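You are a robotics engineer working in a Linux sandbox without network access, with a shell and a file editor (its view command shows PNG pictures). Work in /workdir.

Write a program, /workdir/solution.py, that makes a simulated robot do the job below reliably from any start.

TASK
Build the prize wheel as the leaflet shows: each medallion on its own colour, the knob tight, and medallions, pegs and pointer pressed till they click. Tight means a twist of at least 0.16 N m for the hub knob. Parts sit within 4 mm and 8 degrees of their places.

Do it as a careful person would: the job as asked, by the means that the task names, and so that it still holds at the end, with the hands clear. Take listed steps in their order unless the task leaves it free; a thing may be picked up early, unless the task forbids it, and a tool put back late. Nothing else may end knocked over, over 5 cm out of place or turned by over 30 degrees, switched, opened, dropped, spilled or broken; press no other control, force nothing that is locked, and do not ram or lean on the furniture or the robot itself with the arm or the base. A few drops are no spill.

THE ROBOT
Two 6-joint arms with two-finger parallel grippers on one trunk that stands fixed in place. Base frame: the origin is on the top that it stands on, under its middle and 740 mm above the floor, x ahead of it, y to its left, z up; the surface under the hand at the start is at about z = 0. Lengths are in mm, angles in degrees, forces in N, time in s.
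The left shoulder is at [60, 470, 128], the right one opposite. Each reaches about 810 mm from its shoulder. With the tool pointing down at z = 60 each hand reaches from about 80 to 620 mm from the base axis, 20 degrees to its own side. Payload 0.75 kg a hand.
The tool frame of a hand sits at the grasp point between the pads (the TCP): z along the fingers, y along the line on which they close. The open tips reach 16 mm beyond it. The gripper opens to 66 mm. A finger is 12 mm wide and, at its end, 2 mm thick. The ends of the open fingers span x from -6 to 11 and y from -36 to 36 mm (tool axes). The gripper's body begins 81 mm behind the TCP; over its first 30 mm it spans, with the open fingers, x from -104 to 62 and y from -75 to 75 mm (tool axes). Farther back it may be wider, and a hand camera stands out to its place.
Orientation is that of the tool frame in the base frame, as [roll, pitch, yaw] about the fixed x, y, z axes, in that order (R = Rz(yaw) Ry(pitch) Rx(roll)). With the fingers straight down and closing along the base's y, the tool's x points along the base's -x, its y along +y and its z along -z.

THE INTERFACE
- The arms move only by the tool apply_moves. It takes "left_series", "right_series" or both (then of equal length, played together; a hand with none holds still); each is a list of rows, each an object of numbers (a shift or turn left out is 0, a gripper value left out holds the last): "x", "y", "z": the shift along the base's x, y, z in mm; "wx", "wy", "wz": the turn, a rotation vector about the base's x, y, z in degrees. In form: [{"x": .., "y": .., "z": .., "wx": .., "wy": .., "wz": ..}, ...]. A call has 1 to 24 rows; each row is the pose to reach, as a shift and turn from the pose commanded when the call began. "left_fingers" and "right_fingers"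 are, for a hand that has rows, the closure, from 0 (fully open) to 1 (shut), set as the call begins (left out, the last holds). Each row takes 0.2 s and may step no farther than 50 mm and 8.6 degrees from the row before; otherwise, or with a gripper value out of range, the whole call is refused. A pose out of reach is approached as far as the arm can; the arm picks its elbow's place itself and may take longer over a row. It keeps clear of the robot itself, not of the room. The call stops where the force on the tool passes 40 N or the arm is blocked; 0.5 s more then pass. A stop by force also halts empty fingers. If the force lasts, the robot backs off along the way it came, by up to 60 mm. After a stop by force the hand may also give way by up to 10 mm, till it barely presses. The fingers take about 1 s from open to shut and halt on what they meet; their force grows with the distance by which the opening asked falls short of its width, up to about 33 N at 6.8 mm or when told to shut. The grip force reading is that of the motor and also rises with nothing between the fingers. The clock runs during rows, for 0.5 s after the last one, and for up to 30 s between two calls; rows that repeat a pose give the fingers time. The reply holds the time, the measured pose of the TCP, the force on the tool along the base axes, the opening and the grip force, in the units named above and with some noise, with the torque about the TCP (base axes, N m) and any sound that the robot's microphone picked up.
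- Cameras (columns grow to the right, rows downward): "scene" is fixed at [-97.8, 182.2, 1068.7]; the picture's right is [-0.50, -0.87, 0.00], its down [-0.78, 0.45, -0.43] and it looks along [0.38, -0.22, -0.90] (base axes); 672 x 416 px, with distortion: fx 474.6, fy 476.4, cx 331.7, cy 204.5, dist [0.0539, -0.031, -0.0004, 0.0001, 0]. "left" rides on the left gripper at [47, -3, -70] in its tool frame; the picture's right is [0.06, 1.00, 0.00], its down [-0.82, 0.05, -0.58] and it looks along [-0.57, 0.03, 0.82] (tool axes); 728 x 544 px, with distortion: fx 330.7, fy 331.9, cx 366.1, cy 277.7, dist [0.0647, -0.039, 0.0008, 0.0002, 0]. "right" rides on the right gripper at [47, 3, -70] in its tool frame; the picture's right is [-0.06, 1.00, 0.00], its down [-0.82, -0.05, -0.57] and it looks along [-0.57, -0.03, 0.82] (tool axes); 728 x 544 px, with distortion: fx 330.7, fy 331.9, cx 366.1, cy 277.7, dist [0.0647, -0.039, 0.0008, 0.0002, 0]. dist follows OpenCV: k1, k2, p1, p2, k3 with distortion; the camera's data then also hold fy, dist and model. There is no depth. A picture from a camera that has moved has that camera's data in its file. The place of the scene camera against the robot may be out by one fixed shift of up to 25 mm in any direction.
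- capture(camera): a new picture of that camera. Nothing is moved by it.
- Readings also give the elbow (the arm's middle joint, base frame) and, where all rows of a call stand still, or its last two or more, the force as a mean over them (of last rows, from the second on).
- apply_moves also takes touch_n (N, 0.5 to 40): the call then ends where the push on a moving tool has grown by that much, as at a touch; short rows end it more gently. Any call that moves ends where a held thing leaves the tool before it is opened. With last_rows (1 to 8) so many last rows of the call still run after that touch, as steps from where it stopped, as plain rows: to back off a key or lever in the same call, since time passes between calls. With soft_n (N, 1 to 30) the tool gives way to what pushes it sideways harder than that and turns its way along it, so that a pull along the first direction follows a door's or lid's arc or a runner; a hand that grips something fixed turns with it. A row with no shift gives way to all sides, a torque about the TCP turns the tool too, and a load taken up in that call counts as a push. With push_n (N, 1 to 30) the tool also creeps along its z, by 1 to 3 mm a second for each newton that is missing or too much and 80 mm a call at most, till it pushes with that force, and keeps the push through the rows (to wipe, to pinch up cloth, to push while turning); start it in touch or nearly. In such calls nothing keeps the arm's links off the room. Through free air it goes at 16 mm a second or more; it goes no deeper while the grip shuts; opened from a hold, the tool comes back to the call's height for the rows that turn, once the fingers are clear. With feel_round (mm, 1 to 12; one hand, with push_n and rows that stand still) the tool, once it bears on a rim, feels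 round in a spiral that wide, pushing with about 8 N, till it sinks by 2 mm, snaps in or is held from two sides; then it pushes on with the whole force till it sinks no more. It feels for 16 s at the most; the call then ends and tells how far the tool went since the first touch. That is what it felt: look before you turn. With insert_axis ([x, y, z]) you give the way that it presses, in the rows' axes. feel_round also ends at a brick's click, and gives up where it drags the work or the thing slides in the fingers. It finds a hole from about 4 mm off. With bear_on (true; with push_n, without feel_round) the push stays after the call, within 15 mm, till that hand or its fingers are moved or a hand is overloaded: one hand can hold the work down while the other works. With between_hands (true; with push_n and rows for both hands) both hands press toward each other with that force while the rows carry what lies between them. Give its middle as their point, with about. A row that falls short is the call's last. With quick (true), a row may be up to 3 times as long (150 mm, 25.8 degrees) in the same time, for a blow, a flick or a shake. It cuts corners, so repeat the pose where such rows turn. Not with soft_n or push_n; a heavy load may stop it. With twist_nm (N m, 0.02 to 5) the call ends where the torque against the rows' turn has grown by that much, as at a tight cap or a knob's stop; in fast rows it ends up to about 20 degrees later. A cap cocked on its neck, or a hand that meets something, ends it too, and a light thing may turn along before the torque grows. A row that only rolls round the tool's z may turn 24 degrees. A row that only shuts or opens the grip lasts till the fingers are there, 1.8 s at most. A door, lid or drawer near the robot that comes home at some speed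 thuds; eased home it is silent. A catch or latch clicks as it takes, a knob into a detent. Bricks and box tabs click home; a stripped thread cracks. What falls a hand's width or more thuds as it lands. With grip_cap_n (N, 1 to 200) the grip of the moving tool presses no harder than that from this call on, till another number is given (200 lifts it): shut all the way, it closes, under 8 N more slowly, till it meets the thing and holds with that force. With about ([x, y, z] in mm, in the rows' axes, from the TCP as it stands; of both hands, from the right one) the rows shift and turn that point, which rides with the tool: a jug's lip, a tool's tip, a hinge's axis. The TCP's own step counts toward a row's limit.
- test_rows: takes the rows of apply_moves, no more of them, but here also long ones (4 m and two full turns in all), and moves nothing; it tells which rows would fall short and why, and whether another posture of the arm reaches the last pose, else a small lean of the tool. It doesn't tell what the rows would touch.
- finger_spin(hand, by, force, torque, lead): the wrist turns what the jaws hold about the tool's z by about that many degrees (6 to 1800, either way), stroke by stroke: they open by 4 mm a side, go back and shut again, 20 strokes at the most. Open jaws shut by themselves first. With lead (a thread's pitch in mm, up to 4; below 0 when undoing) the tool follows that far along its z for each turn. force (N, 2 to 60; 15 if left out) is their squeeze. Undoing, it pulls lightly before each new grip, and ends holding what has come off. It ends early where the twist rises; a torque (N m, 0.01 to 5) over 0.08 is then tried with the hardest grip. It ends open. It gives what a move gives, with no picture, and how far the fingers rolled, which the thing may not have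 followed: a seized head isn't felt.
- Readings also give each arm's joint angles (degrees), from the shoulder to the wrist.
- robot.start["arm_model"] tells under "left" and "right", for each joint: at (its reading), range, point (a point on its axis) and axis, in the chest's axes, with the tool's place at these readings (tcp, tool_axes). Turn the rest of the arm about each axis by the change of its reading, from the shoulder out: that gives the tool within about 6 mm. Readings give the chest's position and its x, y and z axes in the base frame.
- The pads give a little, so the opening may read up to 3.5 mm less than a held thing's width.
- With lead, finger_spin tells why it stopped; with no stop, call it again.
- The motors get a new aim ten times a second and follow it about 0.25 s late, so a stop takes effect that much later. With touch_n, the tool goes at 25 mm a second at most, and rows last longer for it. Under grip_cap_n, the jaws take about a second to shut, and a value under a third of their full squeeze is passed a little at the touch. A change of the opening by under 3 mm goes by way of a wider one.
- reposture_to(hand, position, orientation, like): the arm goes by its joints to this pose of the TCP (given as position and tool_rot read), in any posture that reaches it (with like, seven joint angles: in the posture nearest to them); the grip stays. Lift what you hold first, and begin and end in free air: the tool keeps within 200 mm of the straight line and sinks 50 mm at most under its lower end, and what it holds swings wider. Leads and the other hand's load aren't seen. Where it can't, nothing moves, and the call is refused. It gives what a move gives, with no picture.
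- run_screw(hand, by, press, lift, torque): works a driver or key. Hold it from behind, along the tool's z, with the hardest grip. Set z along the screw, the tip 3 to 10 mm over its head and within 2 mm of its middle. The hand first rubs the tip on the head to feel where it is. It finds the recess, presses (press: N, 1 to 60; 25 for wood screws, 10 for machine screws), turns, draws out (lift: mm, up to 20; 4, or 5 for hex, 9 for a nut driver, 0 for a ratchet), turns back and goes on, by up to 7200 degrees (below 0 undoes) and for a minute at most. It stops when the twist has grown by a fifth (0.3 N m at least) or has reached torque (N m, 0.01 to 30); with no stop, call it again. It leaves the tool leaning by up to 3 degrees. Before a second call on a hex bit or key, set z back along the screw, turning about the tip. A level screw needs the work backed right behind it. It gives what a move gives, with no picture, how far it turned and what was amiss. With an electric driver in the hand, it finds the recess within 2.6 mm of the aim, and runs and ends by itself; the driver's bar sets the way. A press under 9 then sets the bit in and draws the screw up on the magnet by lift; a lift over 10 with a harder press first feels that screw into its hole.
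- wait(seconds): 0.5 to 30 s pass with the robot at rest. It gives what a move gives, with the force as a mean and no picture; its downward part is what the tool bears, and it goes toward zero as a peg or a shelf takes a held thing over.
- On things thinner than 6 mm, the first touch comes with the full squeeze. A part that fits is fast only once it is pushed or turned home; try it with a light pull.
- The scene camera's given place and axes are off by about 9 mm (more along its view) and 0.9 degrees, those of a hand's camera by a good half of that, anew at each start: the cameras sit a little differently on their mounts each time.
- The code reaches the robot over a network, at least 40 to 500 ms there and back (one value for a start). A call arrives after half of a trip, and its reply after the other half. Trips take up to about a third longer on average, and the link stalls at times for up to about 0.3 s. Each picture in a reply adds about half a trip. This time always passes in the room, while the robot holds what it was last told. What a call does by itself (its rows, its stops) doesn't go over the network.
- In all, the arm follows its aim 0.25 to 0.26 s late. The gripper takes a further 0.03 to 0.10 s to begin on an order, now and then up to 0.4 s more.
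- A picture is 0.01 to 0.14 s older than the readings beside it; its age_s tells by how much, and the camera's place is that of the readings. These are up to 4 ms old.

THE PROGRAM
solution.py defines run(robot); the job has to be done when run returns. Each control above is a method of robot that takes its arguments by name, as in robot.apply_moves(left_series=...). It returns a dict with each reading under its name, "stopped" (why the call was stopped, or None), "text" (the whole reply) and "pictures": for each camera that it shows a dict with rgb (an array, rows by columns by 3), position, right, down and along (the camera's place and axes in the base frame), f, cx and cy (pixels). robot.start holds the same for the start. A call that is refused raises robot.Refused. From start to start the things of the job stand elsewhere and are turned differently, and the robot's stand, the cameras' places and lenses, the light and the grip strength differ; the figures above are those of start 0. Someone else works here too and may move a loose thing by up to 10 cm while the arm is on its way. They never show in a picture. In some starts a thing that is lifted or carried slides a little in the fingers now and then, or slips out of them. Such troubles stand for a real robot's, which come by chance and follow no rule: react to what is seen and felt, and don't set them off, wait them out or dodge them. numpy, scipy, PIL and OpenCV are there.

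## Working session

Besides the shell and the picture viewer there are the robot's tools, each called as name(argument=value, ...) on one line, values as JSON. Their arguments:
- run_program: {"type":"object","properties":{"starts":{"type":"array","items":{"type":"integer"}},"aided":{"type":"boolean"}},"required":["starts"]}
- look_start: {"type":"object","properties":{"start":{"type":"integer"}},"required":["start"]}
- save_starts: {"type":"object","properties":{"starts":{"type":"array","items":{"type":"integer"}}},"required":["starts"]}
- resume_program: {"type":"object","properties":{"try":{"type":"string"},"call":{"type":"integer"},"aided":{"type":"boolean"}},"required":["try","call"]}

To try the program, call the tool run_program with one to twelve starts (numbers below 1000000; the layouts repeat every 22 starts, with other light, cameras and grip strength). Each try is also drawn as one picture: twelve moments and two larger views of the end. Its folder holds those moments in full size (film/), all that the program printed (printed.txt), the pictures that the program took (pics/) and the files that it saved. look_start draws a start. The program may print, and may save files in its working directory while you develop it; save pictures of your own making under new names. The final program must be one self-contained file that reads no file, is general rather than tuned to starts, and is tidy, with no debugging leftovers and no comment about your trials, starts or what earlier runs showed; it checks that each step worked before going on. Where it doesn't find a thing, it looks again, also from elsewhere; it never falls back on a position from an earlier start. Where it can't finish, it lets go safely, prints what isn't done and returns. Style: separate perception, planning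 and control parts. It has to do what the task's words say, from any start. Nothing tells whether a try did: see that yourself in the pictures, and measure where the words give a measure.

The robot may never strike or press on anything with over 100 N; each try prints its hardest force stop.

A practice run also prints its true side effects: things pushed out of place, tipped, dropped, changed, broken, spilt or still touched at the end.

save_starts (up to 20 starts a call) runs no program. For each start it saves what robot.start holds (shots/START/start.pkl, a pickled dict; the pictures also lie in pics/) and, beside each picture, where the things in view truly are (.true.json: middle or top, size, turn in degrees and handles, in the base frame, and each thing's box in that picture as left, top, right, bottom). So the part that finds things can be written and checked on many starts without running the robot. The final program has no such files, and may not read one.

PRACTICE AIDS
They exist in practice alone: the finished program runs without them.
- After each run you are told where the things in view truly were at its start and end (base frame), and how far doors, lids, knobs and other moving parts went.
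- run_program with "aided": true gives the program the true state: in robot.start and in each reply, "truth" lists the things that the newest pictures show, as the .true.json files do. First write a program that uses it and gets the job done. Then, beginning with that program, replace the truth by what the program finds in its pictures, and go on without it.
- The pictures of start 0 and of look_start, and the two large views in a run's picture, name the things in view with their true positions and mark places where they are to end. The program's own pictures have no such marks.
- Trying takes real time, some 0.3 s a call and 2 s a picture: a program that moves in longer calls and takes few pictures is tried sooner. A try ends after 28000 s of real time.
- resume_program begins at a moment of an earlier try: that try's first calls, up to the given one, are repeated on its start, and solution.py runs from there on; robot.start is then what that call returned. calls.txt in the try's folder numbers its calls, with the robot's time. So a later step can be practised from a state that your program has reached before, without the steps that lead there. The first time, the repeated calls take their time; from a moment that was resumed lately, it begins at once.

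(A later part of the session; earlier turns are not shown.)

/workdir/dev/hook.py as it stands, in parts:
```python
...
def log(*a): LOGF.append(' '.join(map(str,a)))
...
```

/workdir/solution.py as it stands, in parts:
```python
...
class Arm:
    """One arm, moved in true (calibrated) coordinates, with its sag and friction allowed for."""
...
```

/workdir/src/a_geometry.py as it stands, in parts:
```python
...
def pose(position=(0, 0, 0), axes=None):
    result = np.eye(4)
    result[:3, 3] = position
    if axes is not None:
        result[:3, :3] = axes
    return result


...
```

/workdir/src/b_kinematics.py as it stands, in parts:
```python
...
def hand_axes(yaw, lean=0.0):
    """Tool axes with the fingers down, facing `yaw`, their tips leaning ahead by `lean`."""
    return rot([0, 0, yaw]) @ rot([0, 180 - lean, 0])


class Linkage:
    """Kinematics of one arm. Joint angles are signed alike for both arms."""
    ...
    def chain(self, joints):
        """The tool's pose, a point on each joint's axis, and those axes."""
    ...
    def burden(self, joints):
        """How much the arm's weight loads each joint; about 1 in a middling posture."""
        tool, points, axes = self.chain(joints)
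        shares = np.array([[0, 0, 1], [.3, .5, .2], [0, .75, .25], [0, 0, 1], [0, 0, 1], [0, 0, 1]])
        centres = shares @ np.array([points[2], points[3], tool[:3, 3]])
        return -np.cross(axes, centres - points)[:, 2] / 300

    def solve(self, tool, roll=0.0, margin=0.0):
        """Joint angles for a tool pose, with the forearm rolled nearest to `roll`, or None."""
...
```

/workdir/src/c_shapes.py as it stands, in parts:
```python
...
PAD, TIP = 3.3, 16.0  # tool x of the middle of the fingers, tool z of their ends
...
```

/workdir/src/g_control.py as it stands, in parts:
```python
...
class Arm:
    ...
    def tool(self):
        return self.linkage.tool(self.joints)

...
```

```bash
cd /workdir; cat src/f_planning.py src/g_control.py src/h_job.py
```

```text
# =============================================================================================
# Planning: free space, paths, viewpoints and grasps.
# =============================================================================================

def block(frame, half_x, half_y, height, corner=0.0):
    """An obstacle: a box with rounded corners that stands on its frame."""
    return inverse(frame @ pose(UP * height / 2))[:3], (half_x, half_y, height / 2), corner


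def drum(frame, radius, height):
    return block(frame, radius, radius, height, radius)


class Space:
    """The table and a set of obstacles on it."""

    def __init__(self, blocks):
        self.frames, self.halves, self.corners = map(np.array, zip(*blocks))

    def distance(self, points):
        """From each point to the nearest obstacle; negative inside."""
        beyond = np.abs(self.frames[..., :3] @ points.T + self.frames[..., 3:])
        x, y, z = (beyond - self.halves[..., None]).transpose(1, 0, 2)
        corner = self.corners[:, None]
        return np.minimum(self.joined(self.joined(x + corner, y + corner) - corner, z).min(0),
                          points[:, 2])

    @staticmethod
    def joined(a, b):
        larger = np.maximum(a, b)
        return np.where(np.minimum(a, b) > 0, np.sqrt(a * a + b * b), larger)

    def clearance(self, tool, body):
        """The least distance to a body on the tool, given as rows of point and radius."""
        return np.min(self.distance(carry(tool, body[:, :3])) - body[:, 3])


def hand_body(opening):
    """Balls that stand for the fingers, the gripper with its cameras, and the wrist."""
    balls = []
    for back in (0, 4, 9, 15, 22, 30, 40, 52, 68):
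        half, inner = 5 + .366 * min(back, 60), opening / 2 + .1 * back
        outer = opening / 2 + 2 + .455 * min(back, 60)
        section = [(x * half, inner) for x in (-1, -.5, 0, .5, 1)]
        section += [(x * (5 + .2 * back), outer) for x in (-1, 0, 1)]
        balls += [(PAD + x, y * side, TIP - back, back / 20) for x, y in section for side in (1, -1)]
    balls += [(*p, 7) for p in grid((-35, -10, 15), np.linspace(-72, 72, 7), -84)]
    balls += [(*p, 7) for p in grid((38, 59), np.linspace(-72, 72, 7), -84)]
    balls += [(*p, 7) for p in grid((-101, -70), (-25, 0, 25), -84)]
    balls += [(*p, 7) for p in grid((-101, 59), (-40, 0, 40), -125)]
    return np.array(balls + [(47, 0, -72, 14), (0, 0, -150, 45), (0, 0, -200, 50)])


def line(start, goal, stride, turn=5.0):
    """Evenly spaced poses on the straight way from one pose to another."""
    way = gap(goal, start)
    count = int(np.ceil(max(length(way[:3]) / stride, length(way[3:]) / turn, 1)))
    return [pose(start[:3, 3] + way[:3] * share, rot(way[3:] * share) @ start[:3, :3])
            for share in np.arange(1, count + 1) / count]


def joint_line(linkage, start, goal, stride=42.0, turn=7.0):
    speeds = np.array([linkage.jacobian(joints) @ (goal - start)
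                       for joints in np.linspace(start, goal, 3)])
    count = max(length(speeds[:, :3]).max() / stride, length(speeds[:, 3:]).max() / turn,
                np.abs(goal - start).max() / (1.7 * turn), 1)
    return list(np.linspace(start, goal, int(np.ceil(count)) + 1)[1:])


def raised(linkage, joints, height):
    """The joints with the tool at least so high, drawn back where the arm is too short."""
    tool = linkage.tool(joints)
    rise = max(height - tool[2, 3], 0)
    upright = linkage.solve(shifted(tool, UP * rise), joints[3], 4)
    if upright is not None and np.abs(upright - joints).max() < 45:
        return upright
    return joints - np.array([0, 1, .3, 0, 0, 0]) * rise / 11


def route(linkage, start, goal, space, body):
    """A path of joint angles that passes over the obstacles, no higher than it must."""
    def room(joints):
        return space.clearance(linkage.tool(joints), body)

    wanted, options = min(22, room(start) - 1, room(goal) - 1), []
    for height in (0, 110, 150, 200, 260):
        stops = [start, raised(linkage, start, height), raised(linkage, goal, height), goal]
        folded = np.r_[(start[0] + goal[0]) / 2, REST[1:5], (start[5] + goal[5]) / 2]
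        for stops in [stops] + [stops[:2] + [folded] + stops[2:]] * (height > 150):
            path = [joints for a, b in zip(stops, stops[1:]) if np.abs(a - b).max() > 1e-3
                    for joints in joint_line(linkage, a, b)] or [goal]
            options.append((min(map(room, path)), path))
            if options[-1][0] >= wanted:
                return path
    return max(options, key=lambda option: option[0])[1]


def strain(joints):
    """How awkward a posture is: forearm rolled, wrist or elbow nearly straight, hand spun far."""
    return ((joints[3] / 40) ** 2 + (joints[5] / 150) ** 2 + (max(25 - abs(joints[4]), 0) / 12) ** 2
            + (max(40 - joints[2], 0) / 15) ** 2)


def vantages(rig, targets, space, distances, count, seed):
    """Random postures, well clear of everything, from which the camera sees some target."""
    chance, body, found = np.random.default_rng(seed), hand_body(WIDE_OPEN), []
    sight = rig.mount[:3, :3] @ unit(np.array([0, -.38, 1]))
    for target in chance.choice(targets, 8 * count):
        yaw = heading(target - rig.linkage.shoulder)
        axes = (hand_axes(yaw, chance.uniform(-22, 28)) @ rot([chance.normal(0, 8), 0, 0])
                @ rot([0, 0, chance.normal(0, 45)]))
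        reach = rig.mount[:3, 3] + sight * chance.uniform(*distances)
        tool = pose(target - axes @ reach, axes)
        joints = rig.linkage.solve(tool, margin=9)
        if joints is not None and joints[4] > 20 and strain(joints) < 2:
            if space.clearance(tool, body) > 45 and unfolded(rig.linkage, joints):
                found.append(joints)
        if len(found) == count:
            break
    return found


def unfolded(linkage, joints):
    """Whether the hand keeps away from the arm's own foot and upper arm."""
    tool, points, _ = linkage.chain(joints)
    corners = carry(tool, np.vstack([grid((-104, 62), (-75, 0, 75), -95), [[0, 0, 0]]])) - points[1]
    upper = points[2] - points[1]
    nearest = np.clip(corners @ upper / (upper @ upper), 0, 1)[:, None] * upper
    return length(corners - nearest).min() > 70 and length((points[3] - points[1])[:2]) > 90


def in_picture(camera, points):
    """Which points a hand camera at this pose has in view, past its open fingers."""
    x, y, depth = carry(inverse(camera), points).T
    x, y = np.abs(x) / np.maximum(depth, 1), y / np.maximum(depth, 1)
    return (y > -.68) & (y < .45) & np.where(y < -.3, x < .9, x < .3 + .25 * y)


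def cover(rig, cells, space, seed):
    """Few postures whose pictures show each cell of the table twice, from near and apart."""
    postures = vantages(rig, cells, space, (200, 290), 250, seed)
    cameras = [rig.linkage.tool(joints) @ rig.mount for joints in postures]
    sights = np.array([camera[:3, 3] - cells for camera in cameras]).reshape(-1, len(cells), 3)
    useful = (length(sights) < 350) & (unit(sights)[..., 2] > .55)
    useful &= np.array([in_picture(camera, cells) for camera in cameras], bool).reshape(useful.shape)
    needed, chosen = np.full(len(cells), 2), []
    while postures and np.max(useful @ needed) > len(cells) / 60:
        best = np.argmax(useful @ needed)
        chosen.append(postures[best])
        needed = np.maximum(needed - useful[best], 0)
        useful &= ~(useful[best] & (np.sum(unit(sights) * unit(sights[best]), -1) > .96))
    return chosen


def tour(start, postures):
    """The postures in an order that keeps the ways short."""
    left = list(postures)
    while left:
        start = left.pop(int(np.argmin([length(joints - start) for joints in left])))
        yield start


# =============================================================================================
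# Control: moving one arm.
# =============================================================================================

class Setback(Exception):
    """A step did not go as planned."""


class Arm:
    """One arm, moved in true (calibrated) coordinates, with its sag and friction allowed for."""

    FRICTION = np.array([.22, .58, .51, .19, .15, .40])
    SAG = np.array([0, 1.02, .58, .5, .5, 0])

    def __init__(self, robot, side):
        self.robot, self.side = robot, side
        self.linkage = Linkage(robot.start["arm_model"][side], robot.start["chest position"])
        self.take(robot.start)
        camera = View(robot.start["pictures"][side]).pose
        self.rig = HandRig(self.linkage, inverse(self.linkage.tool(self.readings)) @ camera)
        self.command = self.order(self.joints)

    def take(self, reply):
        axes = Rotation.from_euler("xyz", reply[self.side + "_tool_rot"], degrees=True).as_matrix()
        angles = np.array(reply[self.side + "_joint angles"])[Linkage.MOVING] * self.linkage.signs
        self.readings = self.linkage.sharpen(angles, pose(reply[self.side + "_position"], axes))
        self.opening = reply[self.side + "_opening"]
        self.reply = reply
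        return reply

    @property
    def joints(self):
        return self.readings + self.rig.error(self.readings)

    @property
    def tool(self):
        return self.linkage.tool(self.joints)

    def order(self, joints):
        """The joint angles to command so that the arm balances at the given true ones."""
        return joints - self.rig.error(joints) - self.SAG * self.linkage.burden(joints)

    def posture(self, tool):
        joints = self.linkage.solve(tool, self.joints[3])
        if joints is None:
            raise Setback(f"the {self.side} arm does not reach")
        return joints

    def play(self, orders, opening=None, **options):
        """One call of the robot, through commanded joint angles."""
        origin = self.linkage.tool(self.command)
        options[self.side + "_series"] = [
            dict(zip(("x", "y", "z", "wx", "wy", "wz"), gap(self.linkage.tool(q), origin).tolist()))
            for q in orders]
        if opening is not None:
            options[self.side + "_fingers"] = float(np.clip(1 - opening / WIDE_OPEN, 0, 1))
        reply = self.take(self.robot.apply_moves(**options))
        self.command = self.order(self.joints) if reply["stopped"] else orders[-1]
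        trace("play", self)  # DEV
        return reply

    def follow(self, path, **options):
        """Runs through true joint angles, leading each joint by its friction."""
        orders, lead, last = [self.command], np.zeros(6), self.joints
        for joints in path:
            lead, last = np.clip(lead + (joints - last) / .04, -1, 1), joints
            orders += joint_line(self.linkage, orders[-1], self.order(joints) + self.FRICTION * lead,
                                 48.5, 8.3)
        for first in range(1, len(orders), 24):
            reply = self.play(orders[first:first + 24], **options)
            lag = gap(self.linkage.tool(self.command), self.linkage.tool(self.order(self.joints)))
            if reply["stopped"] or length(lag[:3]) > 35:
                self.command = self.order(self.joints)
                raise Setback(f"the {self.side} arm was held up ({reply['stopped']})")
        trace("follow", self, last)  # DEV

    def shake(self, order, **options):
        """Commands joint angles with a fading tremor, which frees the joints from their friction."""
        tremor = np.array([2, -1.8, 1.6, -1.4, 1.2, -1, 0])[:, None] * self.FRICTION
        return self.play(joint_line(self.linkage, self.command, order, 12, 3) + list(order + tremor),
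                         **options)

    def settle(self, goal, tolerance, point=(PAD, 0, TIP), tries=8):
        """Brings a point of the tool to rest within a tolerance of where it is in a nearby pose."""
        joints = self.posture(goal)
        for attempt in range(tries):
            self.shake(self.order(joints))
            self.command = self.command + (self.joints - joints) / min(attempt + 1, 3)
            miss = carry(self.tool, point) - carry(goal, point)
            trace("settle", miss)  # DEV
            if length(miss * [1, 1, .4]) < tolerance * (1 + attempt / tries):
                break

    def reposture(self, joints):
        tool = self.linkage.tool(self.order(joints))
        angles = np.insert(self.order(joints) * self.linkage.signs, 2, 0)
        euler = Rotation.from_matrix(tool[:3, :3]).as_euler("xyz", degrees=True)
        self.take(self.robot.reposture_to(hand=self.side, position=tool[:3, 3].tolist(),
                                          orientation=euler.tolist(), like=angles.tolist()))
        self.command = self.order(joints)

    def travel(self, goal, space, load=np.zeros((0, 4)), **options):
        body = np.vstack([hand_body(options.get("opening", self.opening)), load])
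        self.follow(route(self.linkage, self.joints, goal, space, body), **options)

    def glide(self, goal, stride=15.0, **options):
        """Moves the tool straight to a pose."""
        self.follow([self.posture(tool) for tool in line(self.tool, goal, stride)], **options)

    def look(self):
        view = View(self.robot.capture(camera=self.side)["pictures"][self.side])
        self.readings = self.linkage.sharpen(self.readings, view.pose @ inverse(self.rig.given))
        view.rig, view.joints = self.rig, self.readings
        view.pose = self.rig.camera(self.readings)
        trace("look", self, view)  # DEV
        return view

    def mask(self, view):
        for outline in Fingers(self.opening).sides:
            view.hide(carry(self.tool, outline), 3)
        return view


# =============================================================================================
# The job.
# =============================================================================================

class Job:
    def __init__(self, robot):
        self.robot, self.calibration = robot, Calibration()
        self.arms = self.left, self.right = Arm(robot, "left"), Arm(robot, "right")
        for arm in self.arms:
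            self.calibration.add(arm.rig)
        self.marks, self.seeds = {}, itertools.count()

    def space(self):
        blocks = [drum(np.eye(4), 48, 130), drum(np.eye(4), 35, 600)]
        for arm in self.arms:
            foot = pose(arm.linkage.shoulder * [1, 1, 0])
            blocks += [drum(foot, 108, 22), drum(foot, 72, 160)]
        if self.marks:
            base, leaflet = self.marks["base"].frame, self.marks["leaflet"].frame
            blocks += [block(base, *BASE.size, BASE.corner), drum(base @ pose(AXLE), 6, AXLE_TOP - 22),
                       drum(base @ pose(POST), 4, POST_TOP - 22),
                       block(leaflet @ pose(axes=LEAFLET.slope) @ pose([LEAFLET.HEIGHT / 2, 0, -60]),
                             LEAFLET.HEIGHT / 2, LEAFLET.HALF_WIDTH, 60), block(np.eye(4), 900, 900, 62)]
        return Space(blocks)

    def park(self, arm):
        arm.travel(REST + [np.sign(arm.linkage.shoulder[1]) * 15, 0, 0, 0, 0, 0], self.space())

    def overview(self):
        for arm in self.arms:
            self.park(arm)
        view = View(self.robot.capture(camera="scene")["pictures"]["scene"])
        view.rig = self.calibration.add(SceneRig(view))
        trace("look", None, view)  # DEV
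        for name, shape, at, yaw, turn in (("base", BASE, (320, 50, 0), -90, 10),
                                           ("tray", TRAY, (320, -250, 0), -90, 10),
                                           ("wheel", WHEEL, (320, 330, 4), -90, 70),
                                           ("leaflet", LEAFLET, (500, 50, 0), 0, 5)):
            frame, score = search(view, shape, level(at, yaw), variances(80, 80, .01, .01, .01, turn))
            self.marks[name] = self.calibration.add(
                Landmark(shape, level([*frame[:2, 3], at[2]], heading(frame[:, 0])),
                         [30, 30, .2, .03, .03, 6]))
            self.calibration.sight(view, self.marks[name])

    def observe(self, arm, joints):
        arm.travel(joints, self.space())
        arm.shake(arm.order(joints))
        arm.command = arm.order(arm.joints)
        view = arm.look()
        if not getattr(arm, "seated", False):
            arm.seated = self.calibration.sight_fingers(view, arm.opening)
        arm.mask(view)
        for mark in sorted(self.marks.values(), key=lambda mark: length(mark.frame[:3, 3] - view.eye)):
            if length(mark.frame[:3, 3] - view.eye) < 520:
                self.calibration.sight(view, mark)
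        return view

    def calibrate(self, arm, names):
        for distances, count in (((340, 400), 1), ((200, 300), 4)):
            postures = [joints for name in names for joints in vantages(
                arm.rig, [self.marks[name].frame[:3, 3]], self.space(), distances, count,
                next(self.seeds))]
            for joints in tour(arm.joints, postures):
                self.observe(arm, joints)

    def survey(self):
        cells = carry(self.marks["tray"].frame, grid(np.arange(-460, 300, 25), np.arange(-290, 270, 25), 10))
        local = carry(inverse(self.marks["leaflet"].frame), cells)
        cells = cells[((local[:, 0] < 0) | (np.abs(local[:, 1]) > 220)) & (self.space().distance(cells + 75 * UP) > 15)]
        for joints in tour(self.right.joints, cover(self.right.rig, cells, self.space(), next(self.seeds))):
            self.observe(self.right, joints)
```

```bash
cd /workdir; cat dev/build.sh dev/hook.py dev/lab.py dev/lg.sh dev/env.py dev/mo.py dev/x3.py dev/x4.py
```

```text
#!/bin/sh
cd /workdir; cat src/*.py dev/hook.py "$@" > solution.py; python3 -c "import solution"

# ---------------- DEV ----------------
import pickle, time, os, traceback
np.set_printoptions(suppress=True,precision=2,linewidth=220)
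LOGF=[]; VIEWS=[]; MOVES=[]; PLAYS=[]; T0=time.time()
def log(*a): LOGF.append(' '.join(map(str,a)))
STD=('clock','left_','right_','chest','left joints','right joints')
class Spy:
    def __init__(s,robot): s.r=robot; s.start=robot.start; s.Refused=robot.Refused; s.n=0; s.truth=robot.start.get('truth'); s.t=0; s.all=list(s.truth or []); s.start0={k:v for k,v in robot.start.items() if k!='pictures'}
    def __getattr__(s,k):
        def f(**a):
            t=time.time(); s.n+=1; r=getattr(s.r,k)(**a); s.t+=time.time()-t
            if r.get('truth'): s.truth=r['truth']
            if k=='capture': s.pic=r['pictures'][a['camera']]; log(f'#{s.n} capture',a['camera']); return r
            side=a.get('hand') or ('left' if 'left_series' in a else 'right')
            o={x:(np.round(y,2).tolist() if not isinstance(y,str) else y) for x,y in a.items() if 'series' not in x}
            ex=[l for l in r['text'].split('\n') if l and not l.startswith(STD)]
            if side+'_position' in r: log(f'#{s.n}',k,side,len(a.get(side+'_series',[])),o,'t',r['clock'],np.array(r[side+'_position']),'f',np.array(r[side+'_wrist_force']),'tq',np.array(r[side+'_torque']),'op',r[side+'_opening'],r[side+'_grip_force'],r['stopped'] or '',ex or '')
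            else: log(f'#{s.n}',k,r['text'])
            return r
        return f
def trace(tag,*a):
    if tag=='sight': v,l,f,d=a; log('   sight',type(l.shape).__name__,'doubt %.1f m %.0f sh %.2f'%(d,f.matched,f.share),offset(l.frame,f.frame))
    elif tag=='fingers': log('   fingers',a[1].share)
    elif tag=='follow':
        arm,q=a; log('      miss',gap(arm.tool,arm.linkage.tool(q)),'dq',arm.joints-q,'q',q.round(0)); MOVES.append((arm.side,q,arm.joints-q))
    elif tag=='play': arm=a[0]; PLAYS.append((arm.side,arm.command,arm.readings,arm.reply[arm.side+'_wrist_force']+arm.reply[arm.side+'_torque']))
    elif tag=='look':
        arm,v=a; v.n=SPY.n; VIEWS.append(dict(n=SPY.n,pic={k:x for k,x in SPY.pic.items() if k!='rgb'},side=arm and arm.side,joints=v.joints,opening=arm and arm.opening,pose=v.pose,mount=arm and arm.rig.mount,truth=SPY.truth))
    else: log('  ',tag,*a)
RESUME=None
class _P(pickle.Pickler):
    def persistent_id(s,o):
        if isinstance(o,Spy): return 'SPY'
        return s.names.get(id(o))
class _U(pickle.Unpickler):
    def persistent_load(s,n): return eval(n,globals())
def checkpoint(job,name=''):
    G=globals(); me=Job.__module__
    with open(f'ck{SPY.n}.pkl','wb') as f:
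        p=_P(f); p.names={id(v):k for k,v in G.items() if k not in('job','SPY') and ((isinstance(v,type) or callable(v)) and getattr(v,'__module__',0)==me or type(v).__module__==me)}
        for k,v in G.items():
            if isinstance(v,dict) and k.isupper():
                for kk,vv in v.items():
                    if type(vv).__module__==me: p.names[id(vv)]=f'{k}[{kk!r}]'
        p.dump((job,SPY.all,SPY.start0))
    log('CHECKPOINT',SPY.n,name)
def run(robot):
    global SPY,job
    SPY=Spy(robot); job=None
    try:
        if RESUME:
            job,SPY.all,SPY.start0=_U(open('/workdir/runs/%s/ck%d.pkl'%RESUME[:2],'rb')).load(); SPY.n=RESUME[-1]
            if len(RESUME)>2:
                for a in job.arms: a.take(robot.start); a.command=a.order(a.joints)
        else: job=Job(SPY)
        main(job)
    except Exception: log(traceback.format_exc()); print(traceback.format_exc()[-600:])
    finally:
        print('calls',SPY.n,'real %.0f robot %.0f'%(time.time()-T0,SPY.t))
        open('log.txt','w').write('\n'.join(LOGF))
        pickle.dump(dict(views=VIEWS,moves=MOVES,plays=PLAYS,start=SPY.start0,rigs={a.side:(a.rig.given,a.rig.values) for a in job.arms},marks={k:m.frame for k,m in job.marks.items()}),open('log.pkl','wb'))
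def T(name,i=0,now=False):
    L=[x for x in (SPY.truth if now else SPY.all) if name in x['name']]; return L[i] if L else None
def foot(t): return np.array([*t['centre'][:2],t['foot_top_z'][0]])
def tell(*names):
    for t in SPY.truth or []:
        if any(n in t['name'] for n in names): log('      TRUTH',t['name'],t['centre'],'yaw',t['yaw'],'tilt',t['tilt'],t['foot_top_z'])
SEEN=[]
def near(p,r=40):
    key=lambda t:(t['name'].split()[-1],np.array(t['centre']).astype(int).tolist(),'yaw',int(t['yaw']),'tilt',t['tilt'],np.array(t['foot_top_z']).astype(int).tolist())
    if not SEEN: SEEN.extend(map(key,SPY.all))
    for t in SPY.truth or []:
        if key(t) not in SEEN: SEEN.append(key(t)); log('      T',*key(t))
def at(arm,p,lean=0,dyaw=0,depth=14,yaw=None):
    if yaw is None: yaw=heading(p-arm.linkage.shoulder)+dyaw
    return pose(p,hand_axes(yaw,lean))@pose([-PAD,0,-depth])
def goto(arm,tool,**o): arm.travel(arm.posture(tool),job.space(),np.array([[PAD,0,35,15]]),**o)
def hold(arm,n=2,**o): return arm.play([arm.command]*n,**o)
def snap(arm,*names):
    v=arm.look(); log('      tip',carry(arm.tool,[PAD,0,14])); near(carry(arm.tool,[PAD,0,14])); return v
def pick(arm,tool,opening=66,up=70,**o):
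    goto(arm,shifted(tool,UP*up),opening=opening); arm.glide(shifted(tool,UP*35)); arm.settle(shifted(tool,UP*35),1.5); snap(arm)
    arm.glide(shifted(tool,UP*2),6); arm.settle(tool,.6); snap(arm)
    hold(arm,1,opening=0,**o); hold(arm,2); snap(arm)
    arm.glide(shifted(tool,UP*up),10); snap(arm)
def raw(arm,rows,**o):
    o[arm.side+'_series']=[dict(zip(('x','y','z','wx','wy','wz'),map(float,r))) for r in rows]
    r=arm.take(SPY.apply_moves(**o)); arm.command=arm.order(arm.joints); return r
def sock(a):
    t=T('prize',now=True); return carry(level(foot(t)*[1,1,0]+UP*34,t['yaw']),polar(82,a,16))
def held(arm):
    p=carry(arm.tool,[PAD,0,14]); t=min(SPY.truth,key=lambda t:length(t['centre']-p)); return foot(t)
#!/bin/sh
grep -v -e 'capture' -e 'TRUTH wheel base \[358.0, 40.0' -e '   miss' "$@" | sed -e 's/apply_moves/mv/; s/  */ /g; s/\[ /[/g; s/ \]/]/g; s/_fingers//; s/\.0,/,/g; s/\.0\]/]/g' | cut -c1-330
import os
os.environ['OMP_NUM_THREADS']=os.environ['OPENBLAS_NUM_THREADS']='1'
import glob,pickle,time,json,sys
for _f in sorted(glob.glob('/workdir/src/*.py')): exec(compile(open(_f).read(),_f,'exec'))
np.set_printoptions(suppress=True,precision=2,linewidth=200)
def dots(im,px,sc,col=(0,255,255),rad=1):
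    for u in px:
        if abs(u).max()<2000: cv2.circle(im,tuple(np.round(((u+.5)*sc-.5)*8).astype(int).tolist()),int(8*rad),col,-1,cv2.LINE_AA,3)
    return im
def draw(v,Ps,sc=1,im=None,col=(0,255,255),rad=1):
    if im is None: im=cv2.resize(v.rgb[:,:,::-1],None,fx=sc,fy=sc,interpolation=cv2.INTER_CUBIC if sc>1 else cv2.INTER_AREA)
    return dots(im,v.project(Ps),sc,col,rad)
def sheet(ims,cols,name='out/a.png'):
    ims=list(ims)
    while len(ims)%cols: ims.append(ims[0]*0)
    cv2.imwrite(name,np.vstack([np.hstack(ims[i:i+cols]) for i in range(0,len(ims),cols)]))
def trace(*a): pass
class Rec:
    def __init__(s,d):
        s.d=d; s.D=D=pickle.load(open(d+'/log.pkl','rb')); st=D['start']; s.marks=D['marks']; s.rigs={}
        for k,(g,v) in D['rigs'].items(): s.rigs[k]=HandRig(Linkage(st['arm_model'][k],st['chest position']),g); s.rigs[k].values[:len(v)]=v
        s.meta=D['views']; F=sorted([f for f in glob.glob(d+'/pics/*.png')],key=lambda f:int(os.path.basename(f).split('_')[0]))
        if len(F)-len(s.meta) not in (0,3): print('pics',len(F),'meta',len(s.meta))
        for m,f in zip(s.meta,F[-len(s.meta):] if len(F)>=len(s.meta) else F[3:]): m['file']=f
    def view(s,m,final=True):
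        if not isinstance(m,dict): m=[x for x in s.meta if x['n']==m][0]
        v=View(dict(m['pic'],rgb=cv2.imread(m['file'])[:,:,::-1].copy())); v.m=m; raw=v.pose; v.pose=m['pose']; v.n=m['n']
        if m['side']:
            v.rig=s.rigs[m['side']]; v.joints=m['joints']=v.rig.linkage.sharpen(m['joints'],raw@inverse(v.rig.given))
            if final: v.pose=v.rig.camera(v.joints)
            for o in Fingers(m['opening']).sides: v.hide(carry(v.pose@inverse(v.rig.mount),o),3)
        return v
    def truth(s):
        T=[]
        for m in s.meta:
            for t in m['truth'] or []:
                if not any(t['name']==u['name'] and length(np.subtract(t['centre'],u['centre']))<4 for u in T): T.append(t)
        return T
import sys,cv2,numpy as np,glob,os
# mo.py out cols scale rot files...
out,cols,sc,rot=sys.argv[1],int(sys.argv[2]),float(sys.argv[3]),int(sys.argv[4])
ims=[]
for f in sys.argv[5:]:
    crop=None
    if ':' in f: f,c=f.split(':'); crop=list(map(int,c.split(',')))
    im=cv2.imread(f)
    if crop: im=im[crop[1]:crop[3],crop[0]:crop[2]]
    if rot: im=im[::-1,::-1]
    im=cv2.resize(im,None,fx=sc,fy=sc,interpolation=cv2.INTER_CUBIC if sc>1 else cv2.INTER_AREA)
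    cv2.putText(im,os.path.basename(f)[:-4],(4,14),0,0.45,(0,255,255),1)
    ims.append(im)
h=max(i.shape[0] for i in ims); w=max(i.shape[1] for i in ims)
ims=[cv2.copyMakeBorder(i,0,h-i.shape[0],0,w-i.shape[1],cv2.BORDER_CONSTANT) for i in ims]
while len(ims)%cols: ims.append(ims[0]*0)
cv2.imwrite(out,np.vstack([np.hstack(ims[i:i+cols]) for i in range(0,len(ims),cols)]))
def main(job):
    job.overview()
    job.calibrate(job.left,['wheel','base']); job.park(job.left)
    job.calibrate(job.right,['tray','base'])
    for n,t in (('base','wheel base'),('wheel','prize wheel')):
        T=[x for x in SPY.all if x['name']==t][0]; m=job.marks[n]
        log(n,m.frame[:3,3],heading(m.frame[:,0]),T)
        m.guess=level([*T['centre'][:2],m.guess[2,3]],heading(m.frame[:,0])); m.values[:]=0; m.deviations[:2]=.3
    job.calibration.solve(); job.calibration.solve()
    for a in job.arms: log(a.rig.values.reshape(3,6))
    for k,m in job.marks.items(): log(k,m.frame[:3,3],heading(m.frame[:,0]))
    checkpoint(job)
RESUME=('022_start0',699)
def main(job):
    R,L=job.right,job.left; J=np.eye(6)
    g=at(R,np.array([200,-30,7.]),0,yaw=150); goto(R,shifted(g,UP*50)); R.glide(shifted(g,UP*5)); R.settle(shifted(g,UP*3),1); R.glide(g,3); hold(R,4,opening=30); R.glide(shifted(g,UP*40)); snap(R)
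    c=held(R)+UP*5.5; p=c+polar(1,150); g=at(R,p,0,yaw=-30); pick(R,g,opening=30,up=40,grip_cap_n=8)
    checkpoint(job,'lying held')
    g=at(R,np.array([361-105-7.,-55,17]),20,yaw=0); goto(R,shifted(g,UP*22)); R.settle(shifted(g,UP*22),.8); snap(R)
    for dz in (14,10,6,3,0): R.glide(shifted(g,UP*dz),2); snap(R)
    for dx in (1.5,3,4.5): R.glide(shifted(g,[dx,0,0]),2); snap(R)
    R.glide(shifted(g,[-10,0,10]),3); hold(R,4,opening=0,grip_cap_n=200); R.glide(shifted(g,[-10,0,60])); snap(R)
    checkpoint(job,'pivoted')
```

View /workdir/start0/pics/000_scene.png

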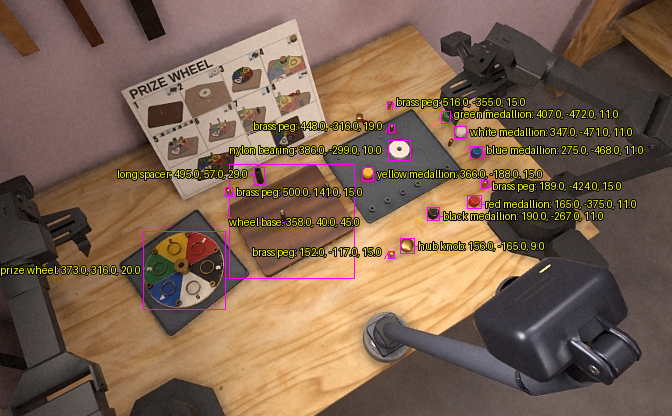

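```bash
cd /workdir; ls shots/0 shots/0/pics; python3 - <<'E'
import json,glob
for s in (0,5):
    T=[]
    for f in sorted(glob.glob(f'shots/{s}/pics/*.true.json')):
        d=json.load(open(f))
        print(f,len(d))
    for t in json.load(open(sorted(glob.glob(f'shots/{s}/pics/*scene*.true.json'))[0])): print(t)
E
ls runs/023_start0 runs/023_start0/pics | head -40
```

```text
shots/0:
pics
start.pkl

shots/0/pics:
000_left.json
000_left.png
000_left.true.json
000_right.json
000_right.png
000_right.true.json
000_scene.json
000_scene.png
000_scene.true.json
shots/0/pics/000_left.true.json 2
shots/0/pics/000_right.true.json 2
shots/0/pics/000_scene.true.json 2
time_s
things
shots/5/pics/000_left.true.json 2
shots/5/pics/000_right.true.json 2
shots/5/pics/000_scene.true.json 2
time_s
things
runs/023_start0:
calls.txt
ck723.pkl
ck747.pkl
film
film.png
log.pkl
log.txt
pics
printed.txt
solution.py

runs/023_start0/pics:
772_right.json
772_right.png
781_right.json
781_right.png
787_right.json
787_right.png
791_right.json
791_right.png
794_right.json
794_right.png
796_right.json
796_right.png
800_right.json
800_right.png
802_right.json
802_right.png
804_right.json
804_right.png
806_right.json
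806_right.png
808_right.json
808_right.png
811_right.json
811_right.png
813_right.json
813_right.png
815_right.json
```

```bash
cd /workdir; python3 - <<'E'
import json,glob
for t in json.load(open('shots/5/pics/000_scene.true.json'))['things'][:4]: print(t)
for s in range(22):
    T=[]
    for f in sorted(glob.glob(f'shots/{s}/pics/*.true.json')):
        for t in json.load(open(f))['things']:
            if not any(t['name']==u['name'] and t['centre']==u['centre'] for u in T): T.append(t)
    b=[t for t in T if t['name']=='wheel base']
    w=[t for t in T if t['name']=='prize wheel']
    print(s,len(T),'base',b and b[0]['centre'][:2],'wheel',w and (w[0]['centre'][:2],w[0]['yaw']),[(t['name'].split()[-1],[int(c) for c in t['centre']],int(t['yaw']),t['tilt']) for t in T if t['tilt']>3])
E
```

```text
{'name': 'wheel base', 'centre': [308.0, 90.0, 45.0], 'size': [250.0, 210.0, 91.0], 'yaw': -90.0, 'tilt': 0, 'foot_top_z': [0.0, 91.0], 'box': [255, 167, 396, 301]}
{'name': 'nylon bearing', 'centre': [328.0, -412.0, 6.0], 'size': [54.0, 54.0, 12.0], 'yaw': 49.0, 'tilt': 0, 'foot_top_z': [0.0, 12.0], 'box': [524, 133, 551, 159]}
{'name': 'prize wheel', 'centre': [324.0, 401.0, 20.0], 'size': [184.0, 184.0, 32.0], 'yaw': -67.0, 'tilt': 0, 'foot_top_z': [4.0, 36.0], 'box': [119, 231, 208, 305]}
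{'name': 'long spacer', 'centre': [274.0, -215.0, 33.0], 'size': [18.0, 18.0, 58.0], 'yaw': -10.0, 'tilt': 0, 'foot_top_z': [4.0, 62.0], 'box': [460, 184, 475, 202]}
0 16 base [358.0, 40.0] wheel ([373.0, 316.0], -60.0) []
1 16 base [308.0, 90.0] wheel ([309.0, 386.0], -88.0) [('peg', [255, -319, 10], 104, 90), ('peg', [215, -307, 10], -123, 90)]
2 16 base [266.0, -21.0] wheel ([261.0, 300.0], -95.0) []
3 16 base [308.0, 90.0] wheel ([356.0, 351.0], -75.0) []
4 16 base [358.0, 40.0] wheel ([375.0, 344.0], -98.0) []
5 16 base [308.0, 90.0] wheel ([324.0, 401.0], -67.0) [('peg', [216, -210, 10], 149, 90)]
6 16 base [368.0, 43.0] wheel ([353.0, 342.0], -99.0) [('peg', [272, -266, 10], -89, 90)]
7 16 base [358.0, 40.0] wheel ([408.0, 336.0], -73.0) []
8 16 base [358.0, 90.0] wheel ([365.0, 389.0], -72.0) []
9 16 base [358.0, 40.0] wheel ([402.0, 326.0], -65.0) [('peg', [321, -100, 7], 174, 76)]
10 16 base [358.0, 40.0] wheel ([376.0, 340.0], -59.0) [('peg', [222, -291, 6], 90, 90)]
11 16 base [310.0, 89.0] wheel ([308.0, 407.0], -82.0) []
12 16 base [358.0, 40.0] wheel ([370.0, 302.0], -69.0) []
13 16 base [258.0, 90.0] wheel ([255.0, 389.0], -80.0) []
14 16 base [358.0, 40.0] wheel ([354.0, 347.0], -89.0) []
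15 16 base [308.0, 90.0] wheel ([346.0, 390.0], -74.0) [('peg', [404, -276, 10], -90, 90)]
16 16 base [308.0, 88.0] wheel ([308.0, 388.0], -84.0) [('peg', [171, -107, 6], 89, 90)]
17 16 base [358.0, 40.0] wheel ([394.0, 309.0], -75.0) []
18 16 base [308.0, 90.0] wheel ([331.0, 365.0], -66.0) [('peg', [328, -87, 10], 0, 90), ('peg', [259, -50, 8], 118, 75)]
19 16 base [371.0, 99.0] wheel ([365.0, 381.0], -55.0) []
20 16 base [358.0, 90.0] wheel ([379.0, 399.0], -58.0) [('peg', [222, -264, 6], 90, 90)]
21 16 base [213.0, 81.0] wheel ([240.0, 354.0], -74.0) []
```

```bash
cd /workdir; python3 dev/mo.py out/a.png 3 0.62 1 runs/023_start0/pics/{787,794,802,808,813,815}_right.png; dev/lg.sh runs/023_start0/log.txt | tail -42
```

```text
#722 mv right 4 {} t 1230.2 [199. -24.9 56.3] f [-0.3 -0.9 -6.2] tq [0.13 0.03 0.1] op 11.2 7.4 
 tip [197.39 -27.06 43.01]
 T peg [199, -27, 44] yaw 61 tilt 90 [37, 51]
CHECKPOINT 723 lying held
#724 mv right 6 {} t 1233.0 [246.7 -50.5 51.4] f [3.9 11.1 -2.1] tq [-0.06 0.1 -0.18] op 11.2 7.5 
#725 mv right 8 {} t 1235.4 [245.4 -50.5 50.8] f [-0.3 -1.7 -2.] tq [0.06 -0.04 0.11] op 11.2 8.0 
 settle [0.19 0.27 -2.17]
#726 mv right 8 {} t 1237.9 [245.3 -51.2 51.2] f [2.2 5.9 -2.4] tq [-0.11 -0.04 0.04] op 11.2 7.6 
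 settle [0.05 -0.54 -1.75]
 tip [249.25 -55.91 37.3]
 T peg [250, -55, 38] yaw 87 tilt 70 [26, 50]
#728 mv right 4 {} t 1240.0 [246.1 -50.9 48.5] f [1.7 0.8 2.8] tq [-0.17 0.1 0.03] op 11.2 7.9 
 tip [250.06 -55.24 34.09]
 T peg [251, -55, 35] yaw 87 tilt 70 [23, 47]
#730 mv right 4 {} t 1242.3 [246.4 -50.5 44.2] f [1.5 0.8 4.] tq [0. 0. 0.11] op 11.2 7.8 
 tip [250.46 -54.96 30.17]
 T peg [251, -55, 31] yaw 86 tilt 70 [19, 43]
#732 mv right 4 {} t 1244.6 [245.3 -50.7 39.9] f [2. 1.5 3.2] tq [-0.18 -0.02 0.08] op 11.2 7.8 
 tip [249.31 -54.67 25.67]
 T peg [250, -55, 27] yaw 86 tilt 70 [15, 39]
#734 mv right 3 {} t 1246.6 [246. -49. 39.6] f [-3. -11.1 2.1] tq [0.12 0.05 -0.08] op 11.2 7.3 
 tip [250.34 -53.1 25.43]
 T peg [251, -53, 27] yaw 87 tilt 70 [15, 39]
#736 mv right 5 {} t 1249.3 [245. -48.3 36.7] f [0.8 2.2 5.1] tq [0.06 -0.06 0.14] op 11.3 7.9 
 tip [248.92 -52.85 22.57]
 T peg [296, 6, 58] yaw 139 tilt 3 [43, 74]
 T peg [249, -52, 25] yaw 83 tilt 59 [11, 39]
#738 mv right 4 {} t 1251.6 [245.3 -48.7 36.9] f [-3.8 -5.7 3.2] tq [-0.14 -0.04 -0.12] op 11.2 7.6 
 tip [249.29 -52.78 22.94]
 T peg [250, -52, 26] yaw 84 tilt 59 [12, 40]
#740 mv right 4 {} t 1253.9 [245.2 -48.4 36.7] f [-3.5 -2.9 6.5] tq [-0.05 -0.06 -0.12] op 11.2 8.0 
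 tip [249.33 -52.48 22.69]
 T peg [250, -52, 25] yaw 84 tilt 58 [12, 39]
#742 mv right 4 {} t 1256.1 [245.1 -48.3 36.6] f [-3.8 -5.6 6.9] tq [-0.22 0.13 0.01] op 11.2 8.1 
 tip [249.18 -52.27 22.63]
 T peg [250, -52, 25] yaw 84 tilt 58 [11, 39]
#744 mv right 4 {} t 1258.4 [235.1 -52.1 42.] f [4.1 10.9 -2.6] tq [0.07 0.1 0.12] op 11.2 7.8 
#745 mv right 4 {'grip_cap_n': 200, 'right': 1.0} t 1260.1 [234.6 -52.7 41.6] f [3.9 10.5 -2.6] tq [-0.13 0.09 0.02] op 10.6 33.0 
#746 mv right 4 {} t 1261.7 [235.4 -50.4 92.7] f [-0.6 0.1 -5.8] tq [0.13 -0.09 -0.06] op 10.6 33.0 
 tip [239.16 -54.87 78.85]
 T peg [240, -55, 81] yaw 83 tilt 58 [67, 95]
CHECKPOINT 747 pivoted
```

View /workdir/out/a.png

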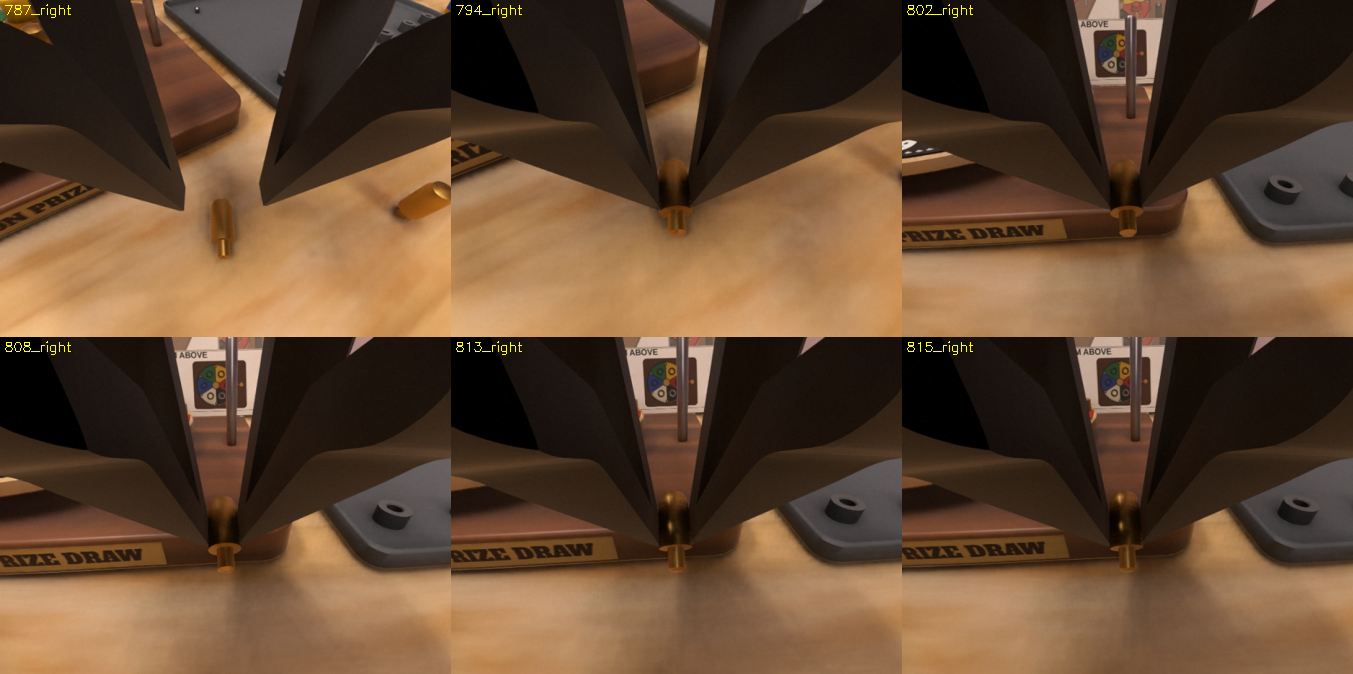

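```bash
cd /workdir; cat > dev/an10.py <<'E'
exec(open('dev/env.py').read())
rows={'left':[],'right':[]}
for d in sorted(glob.glob('runs/0[12]*_start0')):
    D=pickle.load(open(d+'/log.pkl','rb')); st=D['start']
    if 'plays' not in D: continue
    Lk={k:Linkage(st['arm_model'][k],st['chest position']) for k in rows}
    for side,c,q,w in D['plays']:
        L=Lk[side]; tool,P,A=L.chain(q); F=np.array(w[:3]); T=np.array(w[3:])
        tau=np.sum(np.cross(A,tool[:3,3]-P)*F,1)/1000+A@T
        rows[side].append(np.r_[c-q,tau,L.burden(q),int(d[5:8])])
for side,R in rows.items():
    R=np.array(R); print(side,len(R))
    for j in range(6):
        X=np.c_[R[:,6+j],R[:,12+j],np.ones(len(R))]; y=R[:,j]; w=np.ones(len(y))
        for it in range(20):
            b=np.linalg.lstsq(X*w[:,None],y*w,rcond=None)[0]; r=y-X@b; s=1.5*np.median(abs(r)); w=1/np.sqrt(1+(r/s/2)**2)
        print(j+1,'deg/Nm %.3f burden %.2f const %.2f'%tuple(b),'res %.3f'%s,'tau sd %.2f'%R[:,6+j].std(),'y sd %.2f'%y.std())
L=Lk['right']; print(L.upper,L.fore,L.hand,L.crank,L.shoulder)
for r in (500,550,584,611,640,666):
    print(r,[(lean,(lambda q: None if q is None else q[[1,2,4]].round().tolist())(L.solve(pose(L.shoulder*[1,1,0]+[r,0,56],hand_axes(0,lean))@pose([-PAD,0,-14])))) for lean in (0,10,20,30,40)])
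E
python3 dev/an10.py
```

```text
left 0Traceback (most recent call last):
  File "/workdir/dev/an10.py", line 14, in <module>
    X=np.c_[R[:,6+j],R[:,12+j],np.ones(len(R))]; y=R[:,j]; w=np.ones(len(y))
            ~^^^^^^^
IndexError: too many indices for array: array is 1-dimensional, but 2 were indexed
```

```bash
cd /workdir; sed -i 's/^    R=np.array(R); print/    if not R: continue\n    R=np.array(R); print/' dev/an10.py; python3 dev/an10.py
```

```text
right 264
1 deg/Nm -0.067 burden 0.00 const 0.02 res 0.061 tau sd 0.29 y sd 0.17
2 deg/Nm -0.146 burden -0.78 const -0.01 res 0.251 tau sd 1.01 y sd 0.43
3 deg/Nm -0.081 burden -0.28 const -0.20 res 0.198 tau sd 1.76 y sd 0.35
4 deg/Nm -0.248 burden -0.21 const 0.02 res 0.158 tau sd 0.14 y sd 0.18
5 deg/Nm -0.040 burden -0.72 const 0.04 res 0.274 tau sd 1.11 y sd 0.27
6 deg/Nm -0.689 burden 0.00 const -0.04 res 0.137 tau sd 0.06 y sd 0.21
305.8971232293628 299.9501625270438 199.72596225829028 11.236573371164933 [  59.9 -470.1  127.9]
500 [(0, [33.0, 72.0, 75.0]), (10, [26.0, 84.0, 60.0]), (20, [20.0, 96.0, 44.0]), (30, [16.0, 105.0, 28.0]), (40, [14.0, 114.0, 12.0])]
550 [(0, [45.0, 50.0, 85.0]), (10, [36.0, 67.0, 67.0]), (20, [29.0, 81.0, 50.0]), (30, [24.0, 92.0, 33.0]), (40, [21.0, 102.0, 17.0])]
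584 [(0, [61.0, 20.0, 99.0]), (10, [44.0, 52.0, 73.0]), (20, [36.0, 69.0, 55.0]), (30, [30.0, 82.0, 38.0]), (40, [27.0, 93.0, 21.0])]
611 [(0, None), (10, [54.0, 34.0, 82.0]), (20, [42.0, 58.0, 60.0]), (30, [35.0, 73.0, 42.0]), (40, [31.0, 85.0, 24.0])]
640 [(0, None), (10, None), (20, [51.0, 42.0, 68.0]), (30, [42.0, 62.0, 47.0]), (40, [37.0, 75.0, 28.0])]
666 [(0, None), (10, None), (20, None), (30, [49.0, 49.0, 53.0]), (40, [42.0, 65.0, 33.0])]
```

```bash
cd /workdir; cat > dev/an10.py <<'E'
exec(open('dev/env.py').read())
D=pickle.load(open('runs/019_start0/log.pkl','rb')); st=D['start']
L=Linkage(st['arm_model']['right'],st['chest position']); SAG=Arm.SAG
for side,c,q,w in D['plays']:
    tool,P,A=L.chain(q); F=np.array(w[:3]); T=np.array(w[3:])
    tau=np.sum(np.cross(A,tool[:3,3]-P)*F,1)/1000+A@T
    print(q.round(2),(c-q+SAG*L.burden(q)),tau,F)
E
python3 dev/an10.py; dev/lg.sh runs/019_start0/log.txt | head -40; tail -12 runs/019_start0/solution.py
```

```text
 tip [335.2 -19.89 69.47]
 T base [361, 37, 45] yaw -90 tilt 0 [0, 91]
 T wheel [360, 58, 50] yaw -78 tilt 0 [34, 66]
 T medallion [413, 41, 53] yaw 8 tilt 0 [42, 63]
 T knob [361, 57, 76] yaw -144 tilt 0 [67, 85]
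 T peg [335, -22, 70] yaw 174 tilt 0 [55, 85]
 T pointer [509, -274, 10] yaw 30 tilt 0 [0, 19]
 T tray [363, -260, 7] yaw -90 tilt 0 [0, 13]
#472 mv right 8 {} t 866.1 [334.2 -14.5 87.9] f [3.1 6.3 1.3] tq [-0.16 0.04 -0.01] op 10.5 33.1 
 settle [0.56 0.74 1.23]
#473 mv right 8 {} t 868.6 [333. -16.1 86.] f [0. 2.9 0.6] tq [-0.2 0.03 0.01] op 10.5 33.1 
 settle [-0.78 -0.92 -0.67]
#474 mv right 8 {} t 871.0 [332.7 -16.8 84.8] f [-2.1 -3.3 -1.8] tq [0.09 -0.07 -0.05] op 10.5 32.6 
 settle [-1.12 -1.67 -1.86]
#475 mv right 8 {} t 873.4 [333.3 -16.5 84.2] f [-2.9 -5.5 -2.6] tq [0.04 0.01 -0.02] op 10.5 32.8 
 settle [-0.5 -1.42 -2.45]
#476 mv right 8 {} t 875.9 [334.1 -15. 86.4] f [-0.7 -1.1 -2.5] tq [0.02 0.02 -0.01] op 10.5 32.9 
 settle [0.36 0.19 -0.26]
 tip [336.55 -17.56 71.27]
 T peg [336, -19, 72] yaw 174 tilt 0 [57, 87]
#478 mv right 4 {} t 878.1 [333.9 -15.6 80.3] f [-2.9 -5.7 2.2] tq [-0.12 0.08 -0.02] op 10.5 32.8 
 tip [336.18 -18.43 64.97]
 T wheel [361, 58, 50] yaw -78 tilt 0 [34, 66]
 T peg [336, -20, 66] yaw 174 tilt 1 [50, 81]
#480 mv right 4 {} t 880.4 [334.1 -15.7 77.7] f [-2. -5.7 4.2] tq [-0.04 0.01 -0.06] op 10.5 33.1 
 tip [336.27 -18.44 62.73]
 T wheel [361, 57, 51] yaw -78 tilt 2 [31, 70]
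 T medallion [413, 40, 53] yaw 8 tilt 2 [42, 64]
 T peg [336, -20, 63] yaw 174 tilt 1 [48, 78]
#482 mv right 4 {} t 882.8 [334.1 -15.4 76.5] f [-3.1 -5.7 6.9] tq [-0.17 0.14 -0.03] op 10.5 33.1 
 tip [336.48 -18.58 61.36]
 T medallion [413, 41, 53] yaw 8 tilt 2 [42, 64]
 T peg [336, -20, 62] yaw 174 tilt 1 [47, 77]
#484 mv right 4 {} t 884.9 [334.5 -15.6 74.6] f [-6.1 -10.4 9.5] tq [-0.05 0.06 -0.01] op 10.5 32.9 
 tip [336.98 -18.5 59.54]
 T wheel [361, 57, 51] yaw -78 tilt 2 [30, 71]
 T medallion [413, 41, 53] yaw 8 tilt 2 [42, 65]
 T peg [336, -20, 60] yaw 175 tilt 2 [45, 75]
#486 mv right 4 {} t 887.1 [334.7 -15.5 70.8] f [-2.7 -5.9 9.3] tq [-0.26 0.18 0.05] op 10.5 33.1 ['heard: snap']
 tip [337.31 -18.68 55.67]
    for d in (1.4,)+(.5,)*12:
        r=R.play([R.command+J[1]*d*x for x in (.33,.66,1,1)]); snap(R)
        if 'snap' in r['text']: break
    R.play([R.order(R.joints)]*2); hold(R,4,opening=25); R.glide(shifted(R.tool,UP*50)); snap(R)
    checkpoint(job,'peg done')
    p=foot(T('peg',4)); pick(R,at(R,p+UP*13,20),opening=40)
    s=sock(30); g=at(R,s+UP*(13+7),20); goto(R,shifted(g,UP*40)); R.settle(shifted(g,UP*15),1); snap(R); g=shifted(R.tool,s+UP*7-held(R)); R.settle(g,.4); snap(R)
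    checkpoint(job,'peg hover')
    R.settle(shifted(g,[2,0,0]),.4); snap(R)
    r=raw(R,[(0,0,0)]*5,push_n=15,feel_round=4,insert_axis=[0,0,-1]); snap(R)
    hold(R,4); snap(R)
    hold(R,4,opening=25); R.glide(shifted(R.tool,UP*50)); snap(R)Traceback (most recent call last):
  File "/workdir/dev/an10.py", line 4, in <module>
    for side,c,q,w in D['plays']:
                      ~^^^^^^^^^
KeyError: 'plays'
```

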